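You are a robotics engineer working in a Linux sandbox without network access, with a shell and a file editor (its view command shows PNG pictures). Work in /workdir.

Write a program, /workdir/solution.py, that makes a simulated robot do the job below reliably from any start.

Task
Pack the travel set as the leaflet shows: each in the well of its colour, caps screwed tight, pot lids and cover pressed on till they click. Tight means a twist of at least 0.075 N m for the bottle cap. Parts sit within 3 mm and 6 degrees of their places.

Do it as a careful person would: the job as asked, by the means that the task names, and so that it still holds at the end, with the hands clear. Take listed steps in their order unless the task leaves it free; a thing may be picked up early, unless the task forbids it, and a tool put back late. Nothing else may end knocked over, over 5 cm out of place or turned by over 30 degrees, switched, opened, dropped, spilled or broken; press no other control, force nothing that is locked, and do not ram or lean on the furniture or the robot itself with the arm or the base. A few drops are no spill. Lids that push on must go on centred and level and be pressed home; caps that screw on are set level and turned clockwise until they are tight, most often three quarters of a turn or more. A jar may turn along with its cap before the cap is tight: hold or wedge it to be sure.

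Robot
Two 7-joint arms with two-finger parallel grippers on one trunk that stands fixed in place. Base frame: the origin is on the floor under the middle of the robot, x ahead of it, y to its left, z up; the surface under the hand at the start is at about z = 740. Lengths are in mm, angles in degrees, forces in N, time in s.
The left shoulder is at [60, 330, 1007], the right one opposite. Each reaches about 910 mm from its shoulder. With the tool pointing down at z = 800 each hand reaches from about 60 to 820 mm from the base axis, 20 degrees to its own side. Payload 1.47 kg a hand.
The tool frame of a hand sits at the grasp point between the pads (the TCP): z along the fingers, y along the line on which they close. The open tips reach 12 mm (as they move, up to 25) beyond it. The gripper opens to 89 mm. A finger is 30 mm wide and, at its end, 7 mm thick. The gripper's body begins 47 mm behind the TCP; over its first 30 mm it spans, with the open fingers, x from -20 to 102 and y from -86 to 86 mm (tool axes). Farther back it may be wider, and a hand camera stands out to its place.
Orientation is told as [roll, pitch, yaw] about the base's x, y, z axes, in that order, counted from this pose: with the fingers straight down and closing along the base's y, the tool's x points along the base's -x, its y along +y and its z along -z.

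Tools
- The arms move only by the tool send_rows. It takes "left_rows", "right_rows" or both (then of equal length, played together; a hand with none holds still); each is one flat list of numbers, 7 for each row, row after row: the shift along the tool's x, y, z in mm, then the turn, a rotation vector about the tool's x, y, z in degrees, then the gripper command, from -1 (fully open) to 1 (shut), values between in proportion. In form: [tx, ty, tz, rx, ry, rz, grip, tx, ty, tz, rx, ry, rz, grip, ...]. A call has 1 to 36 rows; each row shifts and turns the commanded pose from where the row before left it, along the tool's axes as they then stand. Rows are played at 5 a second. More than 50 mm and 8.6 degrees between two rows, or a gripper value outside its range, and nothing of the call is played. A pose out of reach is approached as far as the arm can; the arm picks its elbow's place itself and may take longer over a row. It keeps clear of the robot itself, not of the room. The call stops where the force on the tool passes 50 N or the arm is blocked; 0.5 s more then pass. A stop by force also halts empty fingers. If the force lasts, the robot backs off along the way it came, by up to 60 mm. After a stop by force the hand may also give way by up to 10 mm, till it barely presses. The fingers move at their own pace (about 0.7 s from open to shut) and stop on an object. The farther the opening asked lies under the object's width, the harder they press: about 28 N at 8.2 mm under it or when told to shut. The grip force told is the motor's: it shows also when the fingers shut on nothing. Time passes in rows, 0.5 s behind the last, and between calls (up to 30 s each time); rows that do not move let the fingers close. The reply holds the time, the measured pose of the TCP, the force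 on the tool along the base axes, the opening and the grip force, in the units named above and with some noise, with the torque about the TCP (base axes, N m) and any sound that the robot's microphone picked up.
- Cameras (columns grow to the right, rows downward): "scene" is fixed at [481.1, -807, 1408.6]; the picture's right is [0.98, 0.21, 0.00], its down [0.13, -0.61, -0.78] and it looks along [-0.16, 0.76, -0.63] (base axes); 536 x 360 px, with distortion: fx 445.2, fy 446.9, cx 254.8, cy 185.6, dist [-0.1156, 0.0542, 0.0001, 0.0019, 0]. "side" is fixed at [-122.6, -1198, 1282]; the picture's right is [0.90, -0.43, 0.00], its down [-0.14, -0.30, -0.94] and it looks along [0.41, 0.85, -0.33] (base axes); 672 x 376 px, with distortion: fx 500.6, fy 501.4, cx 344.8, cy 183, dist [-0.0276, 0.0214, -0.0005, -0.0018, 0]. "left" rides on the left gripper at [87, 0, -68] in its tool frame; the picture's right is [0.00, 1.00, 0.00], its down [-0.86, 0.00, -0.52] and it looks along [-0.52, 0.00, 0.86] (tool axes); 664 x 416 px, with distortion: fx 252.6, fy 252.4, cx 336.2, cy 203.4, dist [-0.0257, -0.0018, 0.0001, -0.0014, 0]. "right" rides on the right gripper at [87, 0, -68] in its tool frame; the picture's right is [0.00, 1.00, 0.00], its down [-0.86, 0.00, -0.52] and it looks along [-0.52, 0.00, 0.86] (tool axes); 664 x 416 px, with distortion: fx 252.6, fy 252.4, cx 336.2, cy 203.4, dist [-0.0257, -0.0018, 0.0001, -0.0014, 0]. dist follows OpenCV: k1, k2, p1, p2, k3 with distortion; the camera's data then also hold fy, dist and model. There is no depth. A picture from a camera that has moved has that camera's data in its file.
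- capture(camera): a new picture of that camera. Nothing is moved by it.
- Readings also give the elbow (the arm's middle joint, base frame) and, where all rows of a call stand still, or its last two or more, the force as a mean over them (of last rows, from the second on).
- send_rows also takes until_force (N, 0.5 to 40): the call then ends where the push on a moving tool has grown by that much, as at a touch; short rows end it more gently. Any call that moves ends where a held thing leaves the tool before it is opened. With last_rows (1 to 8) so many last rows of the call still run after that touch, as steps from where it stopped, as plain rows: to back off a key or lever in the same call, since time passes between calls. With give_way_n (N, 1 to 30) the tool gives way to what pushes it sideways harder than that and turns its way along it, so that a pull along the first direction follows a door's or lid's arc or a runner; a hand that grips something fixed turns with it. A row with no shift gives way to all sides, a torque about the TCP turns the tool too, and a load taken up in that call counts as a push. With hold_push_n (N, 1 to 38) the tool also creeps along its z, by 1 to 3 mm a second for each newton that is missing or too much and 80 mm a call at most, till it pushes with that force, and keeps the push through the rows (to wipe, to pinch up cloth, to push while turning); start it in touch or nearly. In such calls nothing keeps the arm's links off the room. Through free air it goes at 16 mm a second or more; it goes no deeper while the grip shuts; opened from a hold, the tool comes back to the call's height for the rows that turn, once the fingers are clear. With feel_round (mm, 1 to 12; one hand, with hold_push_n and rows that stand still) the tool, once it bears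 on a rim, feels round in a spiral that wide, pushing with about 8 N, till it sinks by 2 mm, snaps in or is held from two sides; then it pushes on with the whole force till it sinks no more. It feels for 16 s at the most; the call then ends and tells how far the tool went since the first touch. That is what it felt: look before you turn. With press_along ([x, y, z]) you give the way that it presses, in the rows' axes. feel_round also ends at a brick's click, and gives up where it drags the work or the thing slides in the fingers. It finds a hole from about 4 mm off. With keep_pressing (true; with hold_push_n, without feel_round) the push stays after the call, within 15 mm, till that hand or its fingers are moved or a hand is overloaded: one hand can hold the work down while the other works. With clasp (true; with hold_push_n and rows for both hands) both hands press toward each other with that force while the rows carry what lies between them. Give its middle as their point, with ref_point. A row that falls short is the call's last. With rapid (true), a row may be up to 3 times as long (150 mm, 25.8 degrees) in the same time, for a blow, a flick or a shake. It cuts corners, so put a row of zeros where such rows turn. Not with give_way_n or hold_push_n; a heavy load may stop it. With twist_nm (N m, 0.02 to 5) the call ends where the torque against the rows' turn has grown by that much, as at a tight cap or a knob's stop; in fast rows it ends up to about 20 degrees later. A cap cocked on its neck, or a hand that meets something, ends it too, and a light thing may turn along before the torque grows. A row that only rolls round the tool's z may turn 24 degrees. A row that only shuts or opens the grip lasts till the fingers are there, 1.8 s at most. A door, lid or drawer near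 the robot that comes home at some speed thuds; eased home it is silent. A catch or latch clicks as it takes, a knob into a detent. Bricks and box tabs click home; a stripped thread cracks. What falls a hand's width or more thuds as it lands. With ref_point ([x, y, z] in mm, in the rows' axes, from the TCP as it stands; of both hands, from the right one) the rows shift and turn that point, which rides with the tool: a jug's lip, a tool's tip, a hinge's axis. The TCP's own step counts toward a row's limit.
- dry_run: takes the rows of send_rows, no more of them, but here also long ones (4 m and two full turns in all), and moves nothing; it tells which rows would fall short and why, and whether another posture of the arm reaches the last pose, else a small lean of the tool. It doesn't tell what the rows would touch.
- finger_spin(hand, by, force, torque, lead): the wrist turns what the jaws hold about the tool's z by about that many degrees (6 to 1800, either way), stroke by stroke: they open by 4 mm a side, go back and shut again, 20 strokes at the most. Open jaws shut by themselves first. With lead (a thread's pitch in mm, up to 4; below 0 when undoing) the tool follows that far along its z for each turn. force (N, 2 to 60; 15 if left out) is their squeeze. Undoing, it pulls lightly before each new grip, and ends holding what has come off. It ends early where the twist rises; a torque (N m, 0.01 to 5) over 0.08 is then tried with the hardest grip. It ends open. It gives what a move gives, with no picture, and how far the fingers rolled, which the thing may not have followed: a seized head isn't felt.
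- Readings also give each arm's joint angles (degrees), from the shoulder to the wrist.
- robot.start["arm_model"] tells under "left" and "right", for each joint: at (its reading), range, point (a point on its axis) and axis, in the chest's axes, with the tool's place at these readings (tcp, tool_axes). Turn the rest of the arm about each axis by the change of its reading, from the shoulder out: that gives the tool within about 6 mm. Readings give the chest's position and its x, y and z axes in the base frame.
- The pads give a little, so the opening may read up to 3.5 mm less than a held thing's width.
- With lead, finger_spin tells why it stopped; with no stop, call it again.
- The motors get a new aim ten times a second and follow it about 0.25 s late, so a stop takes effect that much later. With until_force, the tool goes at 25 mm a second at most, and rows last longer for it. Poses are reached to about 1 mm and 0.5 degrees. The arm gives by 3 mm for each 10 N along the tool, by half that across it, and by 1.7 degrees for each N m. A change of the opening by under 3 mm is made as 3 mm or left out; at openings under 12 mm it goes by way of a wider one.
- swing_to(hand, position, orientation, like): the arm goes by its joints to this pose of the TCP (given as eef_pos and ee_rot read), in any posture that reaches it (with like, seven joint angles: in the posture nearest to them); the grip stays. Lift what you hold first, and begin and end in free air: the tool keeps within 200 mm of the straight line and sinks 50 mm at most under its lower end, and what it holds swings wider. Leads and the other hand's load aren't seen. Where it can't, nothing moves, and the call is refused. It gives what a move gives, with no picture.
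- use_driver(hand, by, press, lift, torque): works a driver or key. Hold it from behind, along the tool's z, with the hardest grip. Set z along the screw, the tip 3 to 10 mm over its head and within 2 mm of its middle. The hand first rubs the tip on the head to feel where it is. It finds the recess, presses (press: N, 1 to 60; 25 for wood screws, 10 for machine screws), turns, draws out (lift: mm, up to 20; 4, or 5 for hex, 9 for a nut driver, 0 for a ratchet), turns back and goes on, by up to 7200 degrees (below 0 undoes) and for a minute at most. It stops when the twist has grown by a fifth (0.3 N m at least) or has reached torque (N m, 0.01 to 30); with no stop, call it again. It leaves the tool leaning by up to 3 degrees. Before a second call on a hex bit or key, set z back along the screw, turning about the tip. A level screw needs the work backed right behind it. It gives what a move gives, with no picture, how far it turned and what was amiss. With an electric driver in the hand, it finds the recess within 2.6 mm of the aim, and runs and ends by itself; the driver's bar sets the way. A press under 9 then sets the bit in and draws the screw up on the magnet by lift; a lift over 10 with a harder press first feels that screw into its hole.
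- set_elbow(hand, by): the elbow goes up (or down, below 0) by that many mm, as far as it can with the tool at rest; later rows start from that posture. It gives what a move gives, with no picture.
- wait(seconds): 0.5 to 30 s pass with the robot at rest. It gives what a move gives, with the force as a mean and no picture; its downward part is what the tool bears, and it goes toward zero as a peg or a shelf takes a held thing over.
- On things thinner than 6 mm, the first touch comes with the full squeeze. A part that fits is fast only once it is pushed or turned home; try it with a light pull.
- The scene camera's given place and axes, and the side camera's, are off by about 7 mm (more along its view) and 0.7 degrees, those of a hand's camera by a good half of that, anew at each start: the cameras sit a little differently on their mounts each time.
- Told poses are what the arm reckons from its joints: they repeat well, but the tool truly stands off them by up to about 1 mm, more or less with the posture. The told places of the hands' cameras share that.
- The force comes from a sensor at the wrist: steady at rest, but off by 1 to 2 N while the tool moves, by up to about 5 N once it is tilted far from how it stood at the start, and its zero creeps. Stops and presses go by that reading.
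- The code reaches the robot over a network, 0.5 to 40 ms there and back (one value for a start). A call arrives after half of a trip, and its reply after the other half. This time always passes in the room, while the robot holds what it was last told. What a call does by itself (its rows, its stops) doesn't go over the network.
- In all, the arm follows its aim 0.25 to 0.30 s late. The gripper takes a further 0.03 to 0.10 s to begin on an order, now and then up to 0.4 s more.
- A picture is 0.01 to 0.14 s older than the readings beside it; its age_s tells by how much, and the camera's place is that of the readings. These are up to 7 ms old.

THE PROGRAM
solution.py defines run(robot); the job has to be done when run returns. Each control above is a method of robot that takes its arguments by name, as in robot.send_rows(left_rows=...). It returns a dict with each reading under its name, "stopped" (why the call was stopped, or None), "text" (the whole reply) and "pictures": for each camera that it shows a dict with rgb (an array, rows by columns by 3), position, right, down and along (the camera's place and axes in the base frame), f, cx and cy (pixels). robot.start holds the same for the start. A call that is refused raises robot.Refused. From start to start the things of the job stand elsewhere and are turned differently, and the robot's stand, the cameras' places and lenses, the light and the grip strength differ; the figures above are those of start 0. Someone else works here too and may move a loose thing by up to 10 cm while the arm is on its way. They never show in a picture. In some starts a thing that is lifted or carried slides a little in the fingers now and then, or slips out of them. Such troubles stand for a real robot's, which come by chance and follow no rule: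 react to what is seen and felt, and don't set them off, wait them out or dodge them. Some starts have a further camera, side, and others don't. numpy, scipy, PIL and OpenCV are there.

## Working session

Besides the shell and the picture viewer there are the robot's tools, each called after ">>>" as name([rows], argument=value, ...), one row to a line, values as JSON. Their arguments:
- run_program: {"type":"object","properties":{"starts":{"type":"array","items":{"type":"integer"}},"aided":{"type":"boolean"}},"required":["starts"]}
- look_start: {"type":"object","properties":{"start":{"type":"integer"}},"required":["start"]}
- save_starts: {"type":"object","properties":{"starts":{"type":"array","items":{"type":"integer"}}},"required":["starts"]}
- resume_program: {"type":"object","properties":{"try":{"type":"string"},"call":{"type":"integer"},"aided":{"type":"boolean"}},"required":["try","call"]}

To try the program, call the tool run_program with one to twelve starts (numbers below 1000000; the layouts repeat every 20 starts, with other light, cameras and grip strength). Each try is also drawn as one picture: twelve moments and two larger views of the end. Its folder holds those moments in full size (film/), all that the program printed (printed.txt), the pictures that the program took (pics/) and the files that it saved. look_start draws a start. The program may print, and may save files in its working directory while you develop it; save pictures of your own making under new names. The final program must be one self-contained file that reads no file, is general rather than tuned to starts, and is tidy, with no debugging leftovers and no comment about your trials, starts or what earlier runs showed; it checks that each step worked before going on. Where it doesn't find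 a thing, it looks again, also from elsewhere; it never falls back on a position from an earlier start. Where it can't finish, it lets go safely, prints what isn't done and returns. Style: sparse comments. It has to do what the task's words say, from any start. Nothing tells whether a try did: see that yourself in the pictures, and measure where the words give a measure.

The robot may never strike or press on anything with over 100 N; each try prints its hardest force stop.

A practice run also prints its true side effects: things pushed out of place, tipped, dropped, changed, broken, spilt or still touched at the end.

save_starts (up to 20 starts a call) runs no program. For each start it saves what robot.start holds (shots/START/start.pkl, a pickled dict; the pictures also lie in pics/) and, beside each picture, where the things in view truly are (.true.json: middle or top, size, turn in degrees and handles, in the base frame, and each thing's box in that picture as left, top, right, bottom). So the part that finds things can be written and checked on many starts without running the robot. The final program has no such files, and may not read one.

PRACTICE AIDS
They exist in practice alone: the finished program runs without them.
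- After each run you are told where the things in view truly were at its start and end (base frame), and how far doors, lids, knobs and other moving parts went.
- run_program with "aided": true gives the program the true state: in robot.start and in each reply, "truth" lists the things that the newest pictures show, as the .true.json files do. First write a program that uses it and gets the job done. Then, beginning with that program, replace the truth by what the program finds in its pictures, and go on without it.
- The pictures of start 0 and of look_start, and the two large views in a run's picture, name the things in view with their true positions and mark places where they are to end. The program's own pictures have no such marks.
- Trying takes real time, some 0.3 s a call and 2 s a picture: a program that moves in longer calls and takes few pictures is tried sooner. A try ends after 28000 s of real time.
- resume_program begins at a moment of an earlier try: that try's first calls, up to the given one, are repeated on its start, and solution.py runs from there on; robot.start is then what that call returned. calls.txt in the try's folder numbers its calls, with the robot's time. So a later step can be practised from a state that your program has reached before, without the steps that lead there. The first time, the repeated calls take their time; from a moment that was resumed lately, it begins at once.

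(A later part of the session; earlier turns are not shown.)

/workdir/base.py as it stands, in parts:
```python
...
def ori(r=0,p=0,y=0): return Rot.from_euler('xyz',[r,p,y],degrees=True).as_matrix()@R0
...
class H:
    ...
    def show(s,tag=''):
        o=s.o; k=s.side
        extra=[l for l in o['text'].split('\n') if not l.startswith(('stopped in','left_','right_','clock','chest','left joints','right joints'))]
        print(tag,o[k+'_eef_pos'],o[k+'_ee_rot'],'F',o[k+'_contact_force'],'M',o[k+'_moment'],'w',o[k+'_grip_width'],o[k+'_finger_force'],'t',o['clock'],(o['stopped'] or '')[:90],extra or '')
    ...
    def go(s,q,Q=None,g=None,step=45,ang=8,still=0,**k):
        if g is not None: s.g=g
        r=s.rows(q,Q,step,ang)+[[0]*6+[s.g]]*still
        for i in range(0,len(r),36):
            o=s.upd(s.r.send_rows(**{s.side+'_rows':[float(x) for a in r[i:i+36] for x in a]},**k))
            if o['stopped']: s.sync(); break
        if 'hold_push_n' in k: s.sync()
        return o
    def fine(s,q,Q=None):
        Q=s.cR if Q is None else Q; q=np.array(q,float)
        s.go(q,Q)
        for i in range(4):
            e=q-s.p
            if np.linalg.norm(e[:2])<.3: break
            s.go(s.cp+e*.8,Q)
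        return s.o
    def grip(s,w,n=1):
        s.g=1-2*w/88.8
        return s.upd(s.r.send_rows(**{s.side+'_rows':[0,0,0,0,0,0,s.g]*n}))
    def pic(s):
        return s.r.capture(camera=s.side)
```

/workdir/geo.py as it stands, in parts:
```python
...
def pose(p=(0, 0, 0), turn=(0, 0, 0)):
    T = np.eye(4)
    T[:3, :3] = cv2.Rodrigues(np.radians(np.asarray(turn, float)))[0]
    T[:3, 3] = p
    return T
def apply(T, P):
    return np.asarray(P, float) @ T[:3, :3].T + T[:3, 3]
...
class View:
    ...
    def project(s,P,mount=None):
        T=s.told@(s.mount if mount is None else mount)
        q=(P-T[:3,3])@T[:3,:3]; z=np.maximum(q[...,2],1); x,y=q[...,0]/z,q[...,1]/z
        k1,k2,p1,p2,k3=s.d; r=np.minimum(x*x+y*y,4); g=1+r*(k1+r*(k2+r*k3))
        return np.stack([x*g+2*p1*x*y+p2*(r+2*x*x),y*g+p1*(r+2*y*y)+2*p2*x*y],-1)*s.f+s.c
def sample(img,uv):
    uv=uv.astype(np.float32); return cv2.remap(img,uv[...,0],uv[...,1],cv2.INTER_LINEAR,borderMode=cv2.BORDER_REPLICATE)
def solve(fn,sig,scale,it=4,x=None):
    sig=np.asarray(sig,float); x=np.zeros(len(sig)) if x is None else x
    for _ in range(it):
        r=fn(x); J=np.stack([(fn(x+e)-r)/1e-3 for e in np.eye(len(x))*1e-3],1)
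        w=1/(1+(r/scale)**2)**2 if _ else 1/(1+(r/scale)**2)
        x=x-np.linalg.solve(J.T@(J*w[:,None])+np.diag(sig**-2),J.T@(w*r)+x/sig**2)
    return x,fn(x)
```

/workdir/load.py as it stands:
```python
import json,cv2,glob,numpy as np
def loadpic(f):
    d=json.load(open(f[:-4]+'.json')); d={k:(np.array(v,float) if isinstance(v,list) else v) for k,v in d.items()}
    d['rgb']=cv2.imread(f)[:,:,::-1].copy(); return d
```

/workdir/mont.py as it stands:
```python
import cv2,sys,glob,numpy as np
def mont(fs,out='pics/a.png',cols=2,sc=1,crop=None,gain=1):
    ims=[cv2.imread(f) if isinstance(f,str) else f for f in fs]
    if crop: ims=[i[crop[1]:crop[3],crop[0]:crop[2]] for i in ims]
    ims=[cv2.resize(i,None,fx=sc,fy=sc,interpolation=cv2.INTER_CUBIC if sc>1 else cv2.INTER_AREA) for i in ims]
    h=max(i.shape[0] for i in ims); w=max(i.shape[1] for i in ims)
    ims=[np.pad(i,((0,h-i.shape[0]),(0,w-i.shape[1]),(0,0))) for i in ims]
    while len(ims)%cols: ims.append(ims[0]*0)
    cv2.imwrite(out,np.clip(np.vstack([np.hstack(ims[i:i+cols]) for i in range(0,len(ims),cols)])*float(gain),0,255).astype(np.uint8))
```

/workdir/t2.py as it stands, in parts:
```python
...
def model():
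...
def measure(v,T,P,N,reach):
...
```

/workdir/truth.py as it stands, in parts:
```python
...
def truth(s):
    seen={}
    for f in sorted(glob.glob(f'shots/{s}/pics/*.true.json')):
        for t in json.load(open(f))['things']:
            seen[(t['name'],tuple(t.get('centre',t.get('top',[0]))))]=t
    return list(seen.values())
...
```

```bash
cd /workdir; head -22 runs/009_start0/printed.txt | cut -c1-220
```

```text
pot [315.7, -195.9, 790.3] [0.0, 0.0, -90.4] F [0.0, -0.3, 0.2] M [0.01, 0.0, -0.01] w 36.0 28.5 t 13.1  
over [408.8, -158.6, 819.1] [0.0, 0.0, -90.4] F [0.0, -0.1, -0.1] M [0.01, 0.0, -0.01] w 36.0 27.3 t 18.4  
in [409.0, -159.4, 796.4] [0.0, 0.0, -90.4] F [-0.3, -0.1, 0.6] M [-0.01, -0.01, -0.01] w 36.0 27.8 t 21.0 stopped in row 10 (right hand): the force on the tool changed by as much as was asked; the 
lid [243.1, 8.3, 771.5] [0.0, -0.1, -90.3] F [0.3, 0.0, 0.4] M [-0.01, 0.05, -0.01] w 36.0 27.6 t 30.9  
over [408.4, -158.9, 818.1] [0.0, -0.1, -90.3] F [-0.1, 0.0, -0.1] M [-0.01, -0.01, -0.01] w 36.0 28.4 t 38.2  
on [408.7, -158.7, 806.5] [0.0, -0.1, -90.3] F [0.0, -0.1, 0.7] M [-0.01, 0.01, -0.01] w 36.0 28.1 t 40.8 stopped in row 10 (right hand): the force on the tool changed by as much as was asked; the 
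  c [409.1, -158.3, 806.2] [0.0, -0.1, -90.3] F [-0.7, -0.6, 4.4] M [0.01, 0.04, -0.01] w 36.0 27.7 t 41.9  
  c [409.8, -157.6, 806.0] [0.0, 0.0, -90.3] F [-2.2, -1.4, 9.0] M [-0.03, 0.09, -0.01] w 36.0 27.6 t 43.1  
  c [410.1, -157.6, 805.8] [0.0, 0.0, -90.3] F [-3.6, -1.5, 13.8] M [-0.06, 0.15, -0.02] w 36.0 27.9 t 44.2  
press2 [408.8, -159.1, 818.3] [0.2, 0.1, -90.3] F [0.4, 0.2, 1.3] M [-0.03, 0.06, -0.01] w 12.5 0.0 t 50.7 stopped in row 13 (right hand): the force on the tool changed by as much as was asked; the 
  c [409.1, -158.9, 818.1] [0.2, 0.1, -90.3] F [-0.3, -0.5, 4.6] M [-0.02, 0.09, 0.0] w 12.5 0.1 t 51.9  
  c [409.8, -158.2, 818.0] [0.3, 0.1, -90.3] F [-1.3, -1.5, 9.3] M [-0.05, 0.11, 0.0] w 12.5 0.1 t 53.0  
  c [410.2, -157.9, 817.8] [0.2, 0.1, -90.3] F [-3.2, -2.6, 13.8] M [-0.09, 0.12, 0.0] w 12.5 0.2 t 54.1  
  c [410.3, -158.0, 817.7] [0.3, 0.2, -90.3] F [-2.7, -1.5, 15.6] M [-0.06, 0.17, 0.0] w 12.5 0.6 t 55.3  
  c [410.0, -157.8, 816.6] [0.2, 0.1, -90.4] F [-4.2, -3.8, 20.7] M [-0.15, 0.22, 0.0] w 12.8 0.7 t 56.4  ['heard: snap']
  c [411.9, -157.0, 816.3] [0.0, 0.1, -90.4] F [-3.2, -2.6, 21.7] M [-0.11, 0.29, 0.0] w 11.5 0.0 t 58.2  
  c [412.1, -156.9, 816.2] [0.0, 0.1, -90.4] F [-3.8, -3.0, 26.0] M [-0.17, 0.3, 0.0] w 11.5 0.2 t 59.3  
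  c [412.7, -156.8, 816.0] [0.0, 0.1, -90.4] F [-4.7, -3.9, 30.4] M [-0.17, 0.41, 0.01] w 12.0 0.1 t 60.5  
  c [413.0, -156.6, 815.9] [0.0, 0.2, -90.4] F [-5.3, -4.5, 34.8] M [-0.19, 0.45, 0.01] w 12.0 0.6 t 61.6  
cover [496.0, -116.5, 822.4] [-0.1, -0.1, -90.3] F [-0.3, -0.1, 0.9] M [-0.1, 0.01, -0.05] w 58.0 27.7 t 70.0  
lift [496.1, -116.3, 919.3] [-0.1, -0.1, -90.3] F [0.3, -0.2, -0.6] M [0.03, 0.05, -0.01] w 58.0 28.5 t 71.6  
over [409.0, -115.4, 851.8] [-0.1, -0.1, -90.3] F [0.3, 0.0, -0.5] M [0.0, 0.04, -0.01] w 58.0 27.1 t 76.6  
```

```bash
cd /workdir; python3 -c "
from mont import *
f=sorted(glob.glob('runs/009_start0/pics/*right.png'))[1:]
print(len(f))
mont([f[i] for i in (1,4,8,10,11,12,13,14)],gain=1.3)
"
```

```text
15
```

View /workdir/pics/a.png

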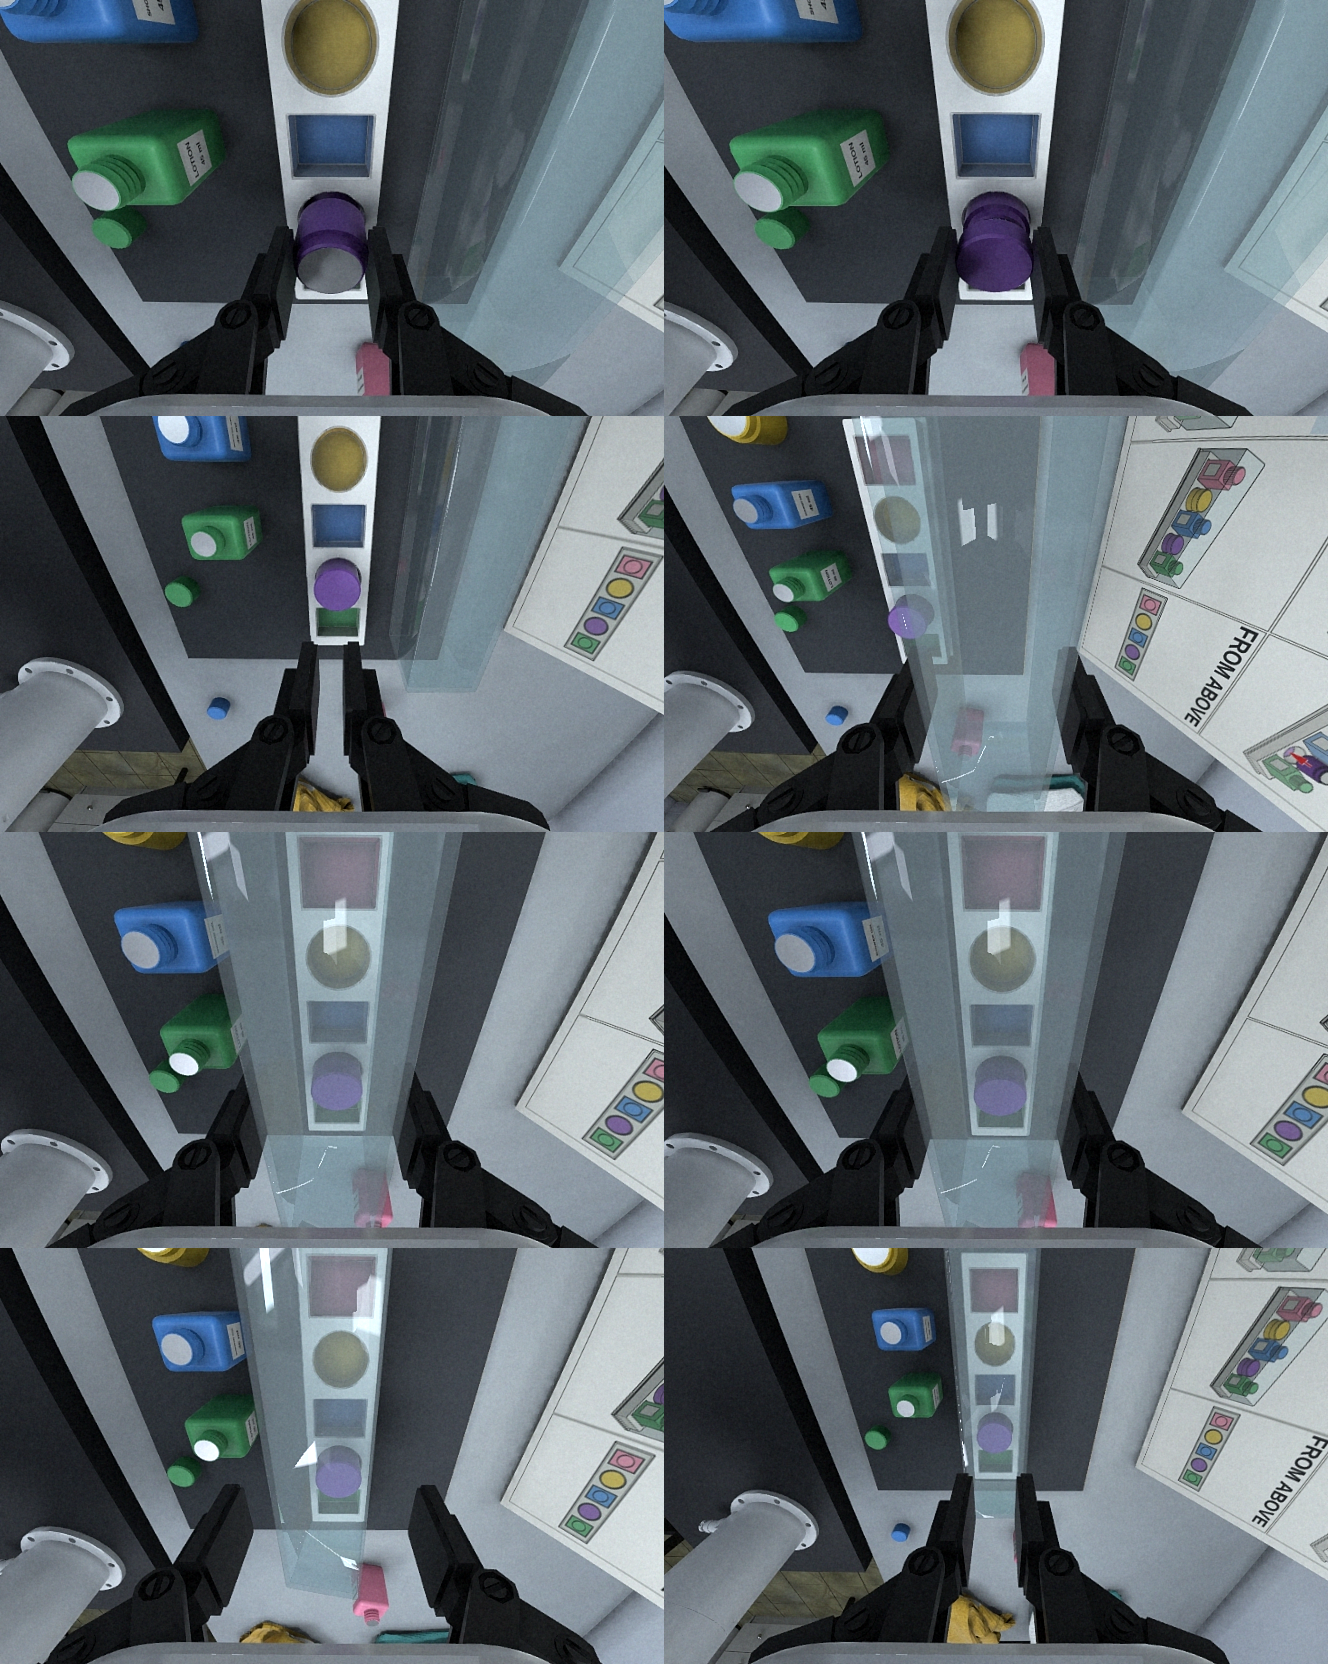

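```bash
cd /workdir
cat > t5.py <<'E'
from load import *; from mont import *; from geo import *; from truth import truth
out=[]
def tm(v,w):
    im=cv2.GaussianBlur(v.rgb,(0,0),1)/w
    t=im[...,1]-im[...,0]-.45*(im[...,2]-im[...,1])*0
    t2=im[...,1]-(.62*im[...,0]+.38*im[...,2])
    return [cv2.cvtColor(np.clip(x,0,255).astype(np.uint8),cv2.COLOR_GRAY2BGR)[40:330,130:660] for x in (t*1800+20,t2*4000+60)]
for s,c in ((2,'right'),(12,'right'),(7,'right'),(11,'right')):
    tr=truth(s); case=[t for t in tr if t['name']=='travel case'][0]
    T=pose(np.array(case['centre'])-[0,0,12],[0,0,case['yaw']])
    v=View(loadpic(f'shots/{s}/pics/000_{c}.png'))
    P=apply(T,[[x,y,24] for x in np.arange(-110,110,2) for y in np.arange(-24,24,2)]); uv=v.project(P)
    px=sample(v.rgb,uv[None])[0]; g=px.min(1); w=np.median(px[g>np.percentile(g,70)],0)
    out+=tm(v,w)
f=sorted(glob.glob('runs/004_start0/pics/*right.png'))[1:]
out+=tm(View(loadpic(f[26])),np.array([168,176,181.]))
mont(out)
E
python3 t5.py
```

```text
(no output)
```

View /workdir/pics/a.png

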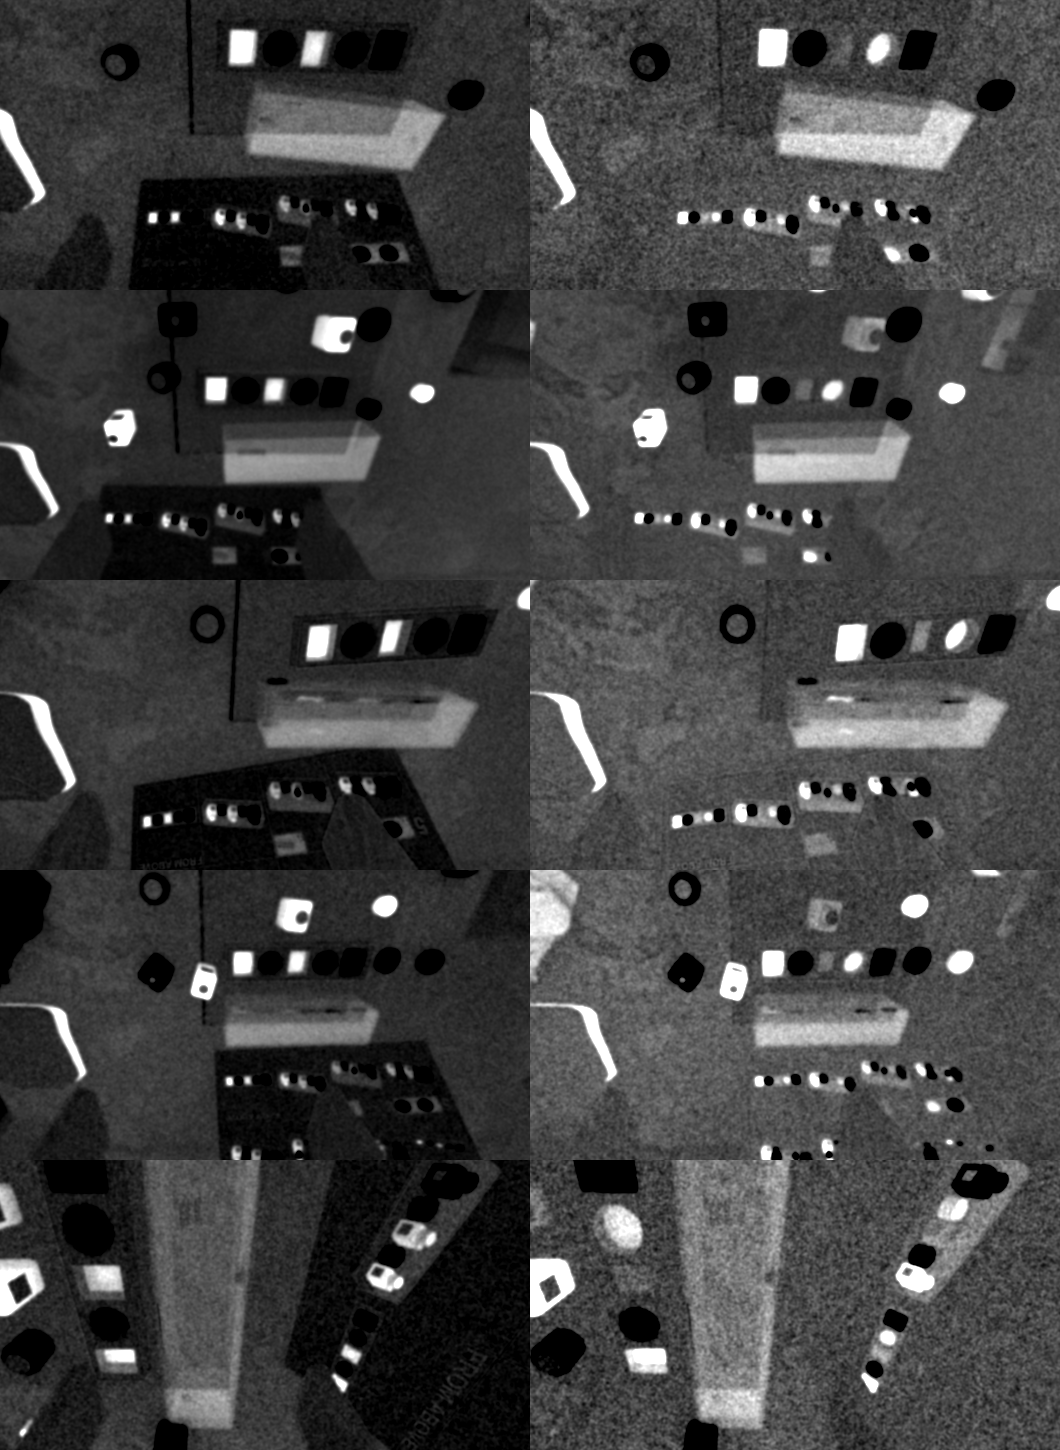

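```bash
cd /workdir; python3 -c "
import pickle
for s in range(20):
    st=pickle.load(open(f'shots/{s}/start.pkl','rb')); print(s,[int(x) for x in st['left_joint angles']],[int(x) for x in st['right_joint angles']])
"
cat base.py > solution.py; cat >> solution.py <<'E'
def run(robot):
    L=H(robot,'left'); R=H(robot,'right')
    def sh(h,t): h.show(t); print('   ',h.o[h.side+'_joint angles'])
    L.go([330,400,1000],ori(0,0,90))
    c=np.array([435,-115,770.])
    R.go([400,-150,950],ori(0,0,-60))
    for yaw,t in ((-60,0),(-90,20),(-90,-25),(-180,0),(-180,-20),(-270,20),(-270,-25),(-270,0)):
        Q=ori(0,t,yaw); cam=c-Q@np.array([-.33,0,.94])*230
        R.go(cam-Q@[87,0,-68],Q,still=1); R.pic()
    Q=ori(0,0,91); g=np.array([534,-73,0.])+Q[:,0]*60
    R.go(g+[0,0,880],Q); R.pic(); R.fine(g+[0,0,804-18+15]); sh(R,'pre'); R.grip(0); sh(R,'grip'); R.pic()
    R.go(g+[0,0,900]); R.pic()
    C=np.array([400,-20,930.]); Rx=lambda a:Rot.from_euler('x',a,degrees=True).as_matrix()
    QA=Rx(45)@ori(0,0,180); QB=Rx(-45)@ori(0,0,0)
    R.go(C+[60,0,0],ori(0,0,180)); R.go(C+[60,0,0]-QA[:,2]*26,QA); sh(R,'A'); R.pic()
    L.go([400,200,1050],ori(0,0,20))
    L.go(C-QB[:,2]*140,QB); sh(L,'B0'); L.pic(); R.pic(); robot.capture(camera='scene');robot.capture(camera='side')
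    L.grip(76)
    L.go(C-QB[:,2]*37,QB,step=10); sh(L,'B1'); L.pic(); R.pic(); robot.capture(camera='scene');robot.capture(camera='side')
    L.grip(0); sh(L,'Bg'); R.grip(88.8); sh(R,'Ao'); R.go(R.cp-QA[:,2]*70,step=15); sh(R,'Ab'); L.pic(); R.pic()
    R.go([400,-300,1000],ori(0,0,180))
    L.go([400,100,950],ori(0,0,90)); L.pic()
    L.go([525,-100,930],ori(0,0,90)); L.go([525,-100,835]); L.go([525,-100,810],step=3,until_force=4); sh(L,'down'); L.grip(76); L.go([525,-100,950]); L.pic()
    L.go([400,200,1000],ori(0,0,180)); L.go([400,130,930],ori(0,0,270)); L.go([400,60,930],ori(0,-50,270)); sh(L,'look')
    for yaw,w in ((-90,88.8),(-90,38),(-180,38)):
        R.go([400,-160,900],ori(0,0,yaw)); R.grip(w); sh(R,'pose'); L.pic()
E
```

```text
0 [51, -8, -21, 116, -3, 71, -149] [80, -32, -46, 120, -23, 83, -138]
1 [33, -5, -14, 118, -1, 66, -159] [59, -26, -21, 121, -9, 83, -139]
2 [-58, -21, 47, 118, 16, 76, 163] [25, -3, 5, 112, 0, 71, -149]
3 [36, -23, -15, 120, -6, 82, -156] [78, -34, -45, 121, -23, 85, -138]
4 [-88, -27, 72, 115, 27, 75, 154] [44, -14, -5, 114, -1, 79, -141]
5 [27, -4, 3, 114, 0, 70, -149] [-73, -32, 56, 118, 26, 81, 154]
6 [60, -21, -21, 117, -8, 83, -138] [77, -37, -43, 119, -24, 89, -139]
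7 [84, -33, -62, 124, -30, 75, -145] [83, -18, -50, 119, -14, 72, -141]
8 [39, -13, -1, 115, 0, 77, -141] [-64, -16, 42, 109, 11, 82, 155]
9 [37, -21, -15, 124, -5, 76, -155] [83, -16, -50, 117, -13, 74, -142]
10 [39, -14, -14, 122, -3, 71, -153] [78, -33, -44, 119, -23, 86, -139]
11 [27, -4, 2, 118, 0, 66, -150] [74, -43, -39, 121, -26, 94, -139]
12 [27, -6, 1, 114, 0, 72, -151] [78, -34, -45, 122, -24, 83, -138]
13 [36, -25, -16, 128, -7, 75, -156] [82, -22, -49, 118, -17, 77, -140]
14 [40, -11, -13, 116, -2, 75, -152] [81, -29, -46, 115, -21, 85, -139]
15 [32, -7, 8, 110, 1, 76, -139] [-61, -34, 42, 120, 22, 86, 154]
16 [39, -13, -13, 123, -3, 70, -152] [78, -36, -47, 127, -26, 80, -137]
17 [40, -10, -13, 117, -2, 72, -151] [79, -34, -46, 123, -24, 82, -138]
18 [-56, -32, 44, 120, 22, 84, 160] [8, 12, 29, 94, -6, 74, -141]
19 [28, -3, 2, 112, 0, 71, -148] [76, -39, -42, 121, -25, 90, -139]
```

>>> run_program(starts=[12])

```text
start 12: the program ran to its end; ended at 78 s after 70 calls; force stops 0; side effects: none; picture: runs/010_start12/film.png
truly, at the start (base frame, mm): travel case middle [435.0, -115.0, 758.0], turned -91.0 degrees; travel bottle middle [340.0, -248.0, 780.0], turned 1.0 degrees; cream pot middle [298.0, 99.0, 757.0], turned -157.0 degrees; travel bottle middle [356.0, -54.0, 780.0], turned -91.0 degrees; cream pot middle [416.0, -276.0, 761.0], turned -32.0 degrees; travel bottle middle [490.0, -348.0, 774.0], turned -89.0 degrees; bottle cap middle [468.0, 43.0, 752.0], turned 127.0 degrees; pot lid middle [292.0, -112.0, 752.0], turned -91.0 degrees; bottle cap middle [287.0, -361.0, 748.0], turned 23.0 degrees; pot lid middle [347.0, 11.0, 752.0], turned -97.0 degrees; bottle cap middle [442.0, 122.0, 748.0], turned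 -33.0 degrees; case cover middle [534.0, -73.0, 775.0], turned 91.0 degrees; black work board middle [410.0, -115.0, 743.0], turned -91.0 degrees; travel leaflet middle [724.0, -207.0, 873.0], turned -91.0 degrees
truly, at the end (base frame, mm): travel case middle [435.0, -115.0, 758.0], turned -91.0 degrees; travel bottle middle [340.0, -248.0, 780.0], turned 1.0 degrees; cream pot middle [298.0, 99.0, 757.0], turned -157.0 degrees; travel bottle middle [356.0, -54.0, 780.0], turned -91.0 degrees; cream pot middle [416.0, -276.0, 761.0], turned -32.0 degrees; travel bottle middle [490.0, -348.0, 774.0], turned -89.0 degrees; bottle cap middle [468.0, 43.0, 752.0], turned 127.0 degrees; pot lid middle [292.0, -112.0, 752.0], turned -91.0 degrees; bottle cap middle [287.0, -361.0, 748.0], turned 23.0 degrees; pot lid middle [347.0, 11.0, 752.0], turned -97.0 degrees; bottle cap middle [442.0, 122.0, 748.0], turned -33.0 degrees; case cover middle [525.0, -101.0, 786.0], turned -90.0 degrees; black work board middle [410.0, -115.0, 743.0], turned -91.0 degrees; travel leaflet middle [724.0, -207.0, 873.0], turned -91.0 degrees
pre [535.5, -133.4, 801.1] [0.0, 0.1, 90.9] F [0.1, -0.2, 0.0] M [0.03, 0.01, -0.01] w 88.8 0.1 t 27.0  
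    [71.3, 34.6, -52.7, 115.7, 37.1, 48.2, 86.3]
grip [535.5, -133.3, 801.3] [0.0, 0.1, 90.9] F [-0.3, -0.2, 2.2] M [0.0, 0.07, 0.01] w 80.9 25.9 t 28.7  
    [71.3, 34.6, -52.7, 115.6, 37.1, 48.2, 86.4]
A [459.4, -38.4, 948.9] [-44.9, 0.0, -179.9] F [0.2, -0.5, -1.5] M [0.12, -0.02, 0.02] w 80.9 26.0 t 34.5  
    [72.6, -3.2, -49.5, 132.2, 58.1, 46.7, -17.9]
B0 [399.2, 79.1, 1029.2] [-44.8, 0.2, -0.3] F [-0.4, 0.1, 0.4] M [0.05, -0.05, 0.04] w 88.8 0.1 t 39.0  
    [60.1, -29.0, -36.3, 141.3, 32.7, 47.4, -175.0]
B1 [399.2, 5.4, 955.9] [-44.8, 0.2, -0.3] F [-0.1, -0.5, 0.1] M [0.06, -0.01, 0.02] w 75.9 0.1 t 42.7  
    [98.8, -25.2, -63.0, 143.4, 34.1, 26.3, -175.2]
Bg [399.4, 5.8, 956.0] [-44.8, 0.1, -0.3] F [-0.2, 0.6, 0.1] M [-0.33, 0.04, -0.19] w 58.0 25.9 t 44.5  
    [98.7, -25.2, -62.9, 143.5, 34.1, 26.2, -175.3]
Ao [459.3, -38.2, 948.6] [-44.8, -0.1, -179.8] F [0.1, -0.3, -1.0] M [0.14, 0.01, 0.0] w 88.8 0.1 t 45.4  
    [72.6, -3.1, -49.5, 132.1, 58.1, 46.9, -17.9]
Ab [459.2, -87.5, 997.8] [-44.8, 0.0, -179.8] F [0.2, -0.1, -0.7] M [0.1, 0.02, 0.02] w 88.8 0.1 t 47.0  
    [70.4, -15.8, -51.9, 132.8, 40.8, 49.5, -7.3]
down [524.7, -99.8, 823.8] [0.0, 0.5, 90.1] F [-0.1, -0.1, 0.5] M [-0.18, -0.03, 0.04] w 58.0 26.0 t 57.7 stopped in row 7 (left hand): the force on the tool changed by as much as was asked; the c 
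    [48.4, 40.2, -7.7, 84.0, 6.5, 55.8, -51.0]
look [400.2, 59.2, 931.0] [0.2, -49.3, -90.5] F [0.3, 0.3, 0.6] M [0.04, 0.02, -0.02] w 76.4 0.2 t 68.6  
    [47.0, -12.2, -24.4, 145.9, 65.0, 44.8, 63.3]
pose [399.9, -159.7, 901.4] [0.1, -0.2, -90.1] F [0.0, -0.2, -0.1] M [0.03, -0.01, 0.0] w 88.8 0.0 t 72.4  
    [68.2, -16.0, -40.4, 141.0, -13.3, 52.1, -52.7]
pose [399.9, -159.7, 901.4] [0.1, -0.2, -90.1] F [0.0, -0.1, 0.0] M [0.01, -0.01, 0.01] w 37.5 0.1 t 74.3  
    [68.2, -16.0, -40.4, 141.0, -13.3, 52.1, -52.7]
pose [400.1, -159.7, 901.2] [0.2, 0.1, 179.8] F [0.0, -0.3, -0.1] M [0.05, 0.0, 0.0] w 37.5 0.1 t 78.0  
    [55.2, -13.7, -27.8, 141.2, -8.5, 51.3, 33.5]
```

```bash
cd /workdir; head -12 runs/010_start12/printed.txt | cut -c1-260; ls runs/010_start12/pics/*.png | xargs -n1 basename | tr '\n' ' '
```

```text
pre [535.5, -133.4, 801.1] [0.0, 0.1, 90.9] F [0.1, -0.2, 0.0] M [0.03, 0.01, -0.01] w 88.8 0.1 t 27.0  
    [71.3, 34.6, -52.7, 115.7, 37.1, 48.2, 86.3]
grip [535.5, -133.3, 801.3] [0.0, 0.1, 90.9] F [-0.3, -0.2, 2.2] M [0.0, 0.07, 0.01] w 80.9 25.9 t 28.7  
    [71.3, 34.6, -52.7, 115.6, 37.1, 48.2, 86.4]
A [459.4, -38.4, 948.9] [-44.9, 0.0, -179.9] F [0.2, -0.5, -1.5] M [0.12, -0.02, 0.02] w 80.9 26.0 t 34.5  
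    [72.6, -3.2, -49.5, 132.2, 58.1, 46.7, -17.9]
B0 [399.2, 79.1, 1029.2] [-44.8, 0.2, -0.3] F [-0.4, 0.1, 0.4] M [0.05, -0.05, 0.04] w 88.8 0.1 t 39.0  
    [60.1, -29.0, -36.3, 141.3, 32.7, 47.4, -175.0]
B1 [399.2, 5.4, 955.9] [-44.8, 0.2, -0.3] F [-0.1, -0.5, 0.1] M [0.06, -0.01, 0.02] w 75.9 0.1 t 42.7  
    [98.8, -25.2, -63.0, 143.4, 34.1, 26.3, -175.2]
Bg [399.4, 5.8, 956.0] [-44.8, 0.1, -0.3] F [-0.2, 0.6, 0.1] M [-0.33, 0.04, -0.19] w 58.0 25.9 t 44.5  
    [98.7, -25.2, -62.9, 143.5, 34.1, 26.2, -175.3]
000_left.png 000_right.png 000_scene.png 000_side.png 005_right.png 007_right.png 009_right.png 012_right.png 014_right.png 016_right.png 019_right.png 021_right.png 023_right.png 031_right.png 033_right.png 037_right.png 041_left.png 042_right.png 043_scene.png 044_side.png 047_left.png 048_right.png 049_scene.png 050_side.png 054_left.png 055_right.png 059_left.png 067_left.png 075_left.png 078_left.png 082_left.png 
```

```bash
cd /workdir; python3 -c "
from mont import *
d='runs/010_start12/pics/'
mont([d+x+'.png' for x in ('031_right','041_left','049_scene','048_right','075_left','078_left','082_left','059_left')],gain=1.15)
"
```

```text
(no output)
```

View /workdir/pics/a.png

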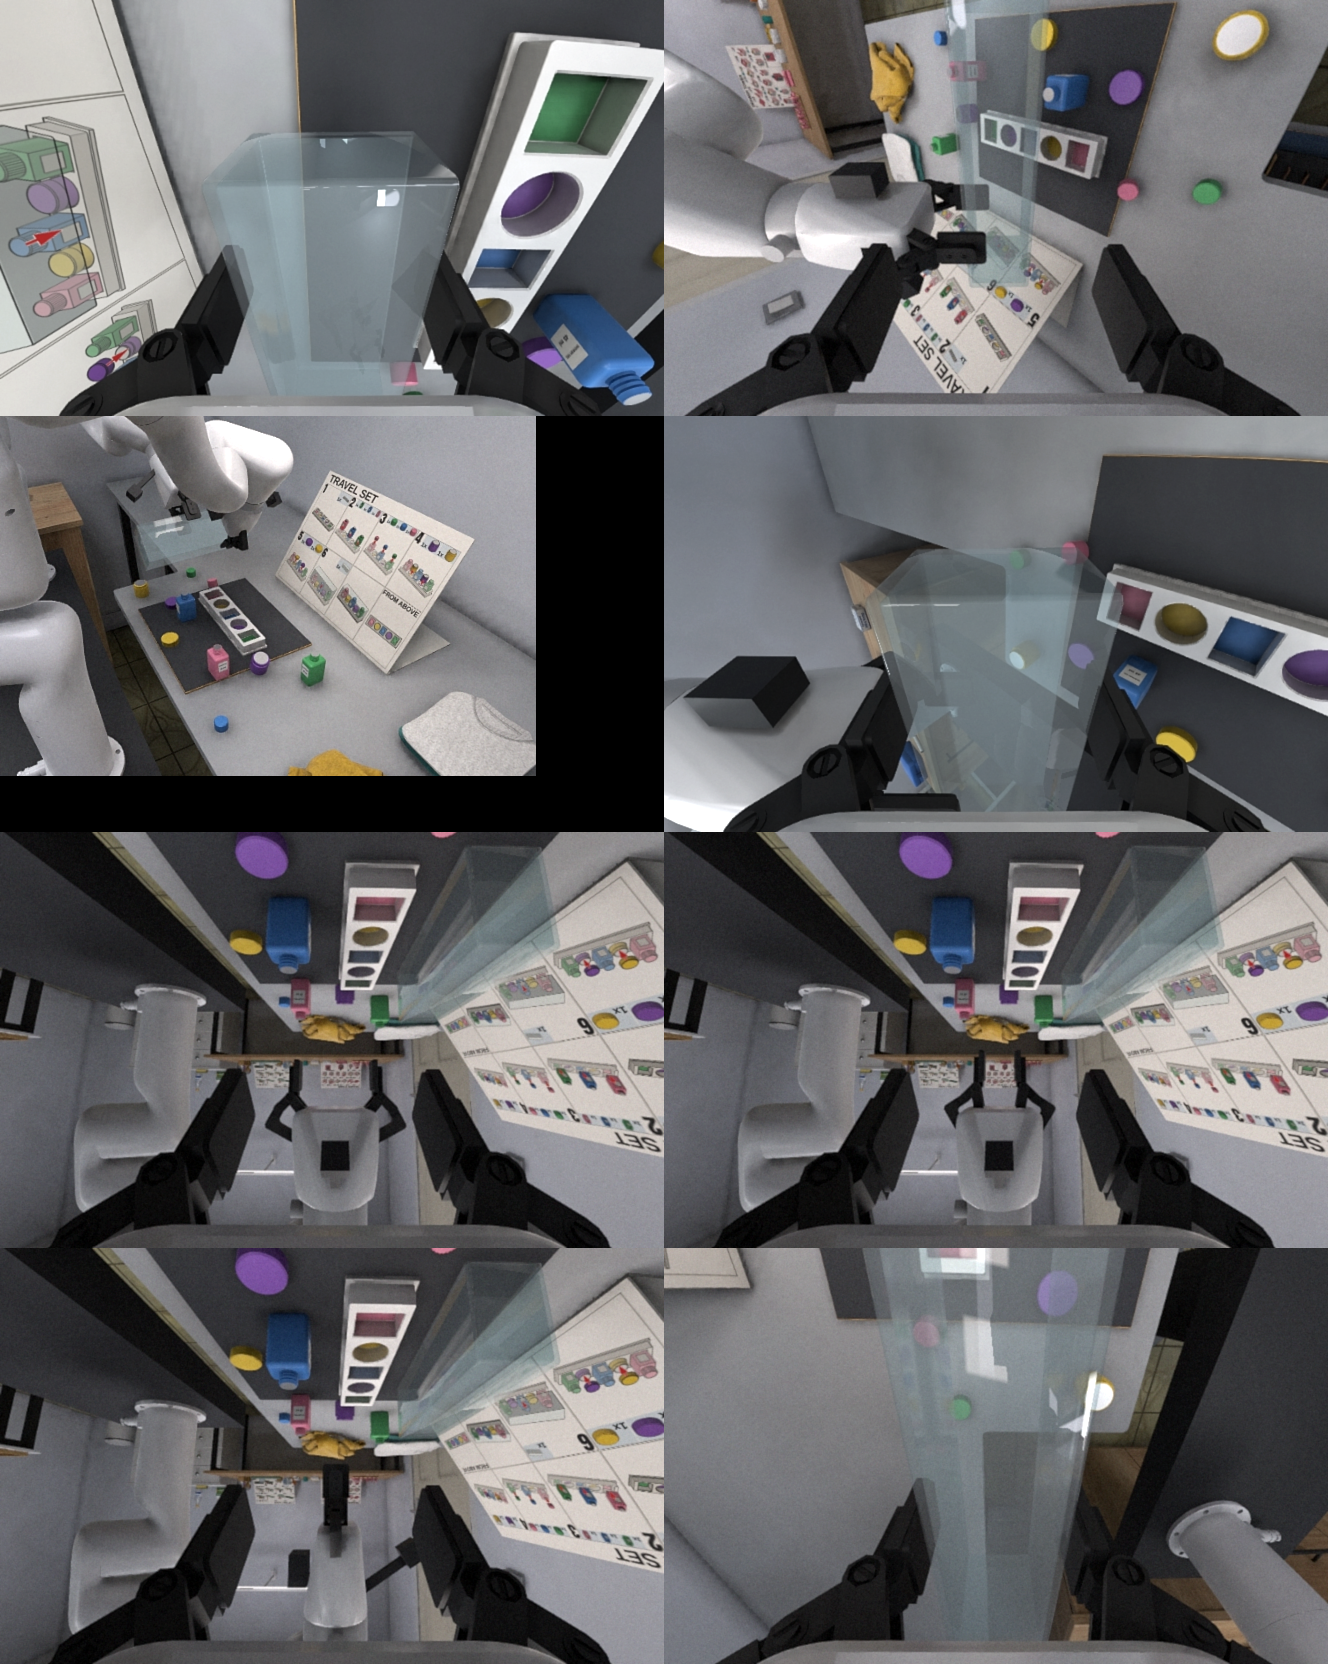

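```bash
cd /workdir; cat > t6.py <<'E'
from load import *; from mont import *; from geo import *; from base import ori
import t2
d='runs/010_start12/pics/'
out=[]
for f,yaw,ax in (('075_left',-90,1),('078_left',-90,1),('082_left',-180,0)):
    v=View(loadpic(d+f+'.png')); Q=ori(0,0,yaw)
    U,Z=np.meshgrid(np.arange(-115,115,.5),np.arange(-170,50,.5))
    P=np.array([400,-159.7,901.3])+U[...,None]*Q[:,ax]+Z[...,None]*Q[:,2]
    im=(sample(v.rgb[:,:,::-1],v.project(P))**.6*9.5).clip(0,255).astype(np.uint8).copy()
    for u in range(-100,101,20): cv2.line(im,((u+115)*2,0),((u+115)*2,440),(0,0,255) if u else (0,255,0),1); cv2.putText(im,str(u),((u+115)*2+1,435),0,.35,(0,0,255))
    for z in range(-160,50,20): cv2.line(im,(0,(z+170)*2),(460,(z+170)*2),(0,0,255) if z else (0,255,0),1); cv2.putText(im,str(z),(0,(z+170)*2-2),0,.35,(0,0,255))
    out.append(im)
mont(out,cols=3)
vs=[View(loadpic(x)) for x in sorted(glob.glob(d+'*right.png'))[1:9]]
P,N,B=t2.model(); Q=P.copy(); Q[:,:2]+=B@[.91,.42,.11,.15,.06,.31]
for sel in ([0,1,2,3,4,5,6,7],[0,1,2,3,7],[1,3,4,6]):
  T0=pose([435,-115,746],[0,0,-91]); x=np.zeros(12); us=[vs[i] for i in sel]
  for reach in (10,6,3,2):
    st=lambda x:(T0@pose(x[:3],x[3:6]),pose(x[6:9],x[9:12]))
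    T,M=st(x)
    for v in us: v.mount=M
    ms=[t2.measure(v,T,Q,N,reach) for v in us]
    def fn(x):
        T,M=st(x); W=apply(T,Q)
        return np.concatenate([np.sum(v.project(W[ok],M)*n,1)-t for v,(ok,n,t) in zip(us,ms)])
    x,r=solve(fn,[10,10,10,1,1,5]+[5]*3+[1]*3,reach/3,x=x)
  print(np.round(x,2),len(r),np.median(abs(r)))
E
python3 t6.py
```

```text
[ 0.56 -0.23 -0.61  0.13 -0.03 -0.17  2.31  0.42 -2.93 -0.14 -0.27  0.38] 2955 0.20587066396535647
[ 0.54 -0.22 -0.7   0.11 -0.09  0.25  1.63  0.11 -2.86 -0.2  -0.03  0.03] 1843 0.19575526636211293
[ 0.8  -0.51 -0.03 -0.04 -0.05 -0.29  2.69  1.01 -3.45 -0.11 -0.35  0.51] 1488 0.1738859145707039
```

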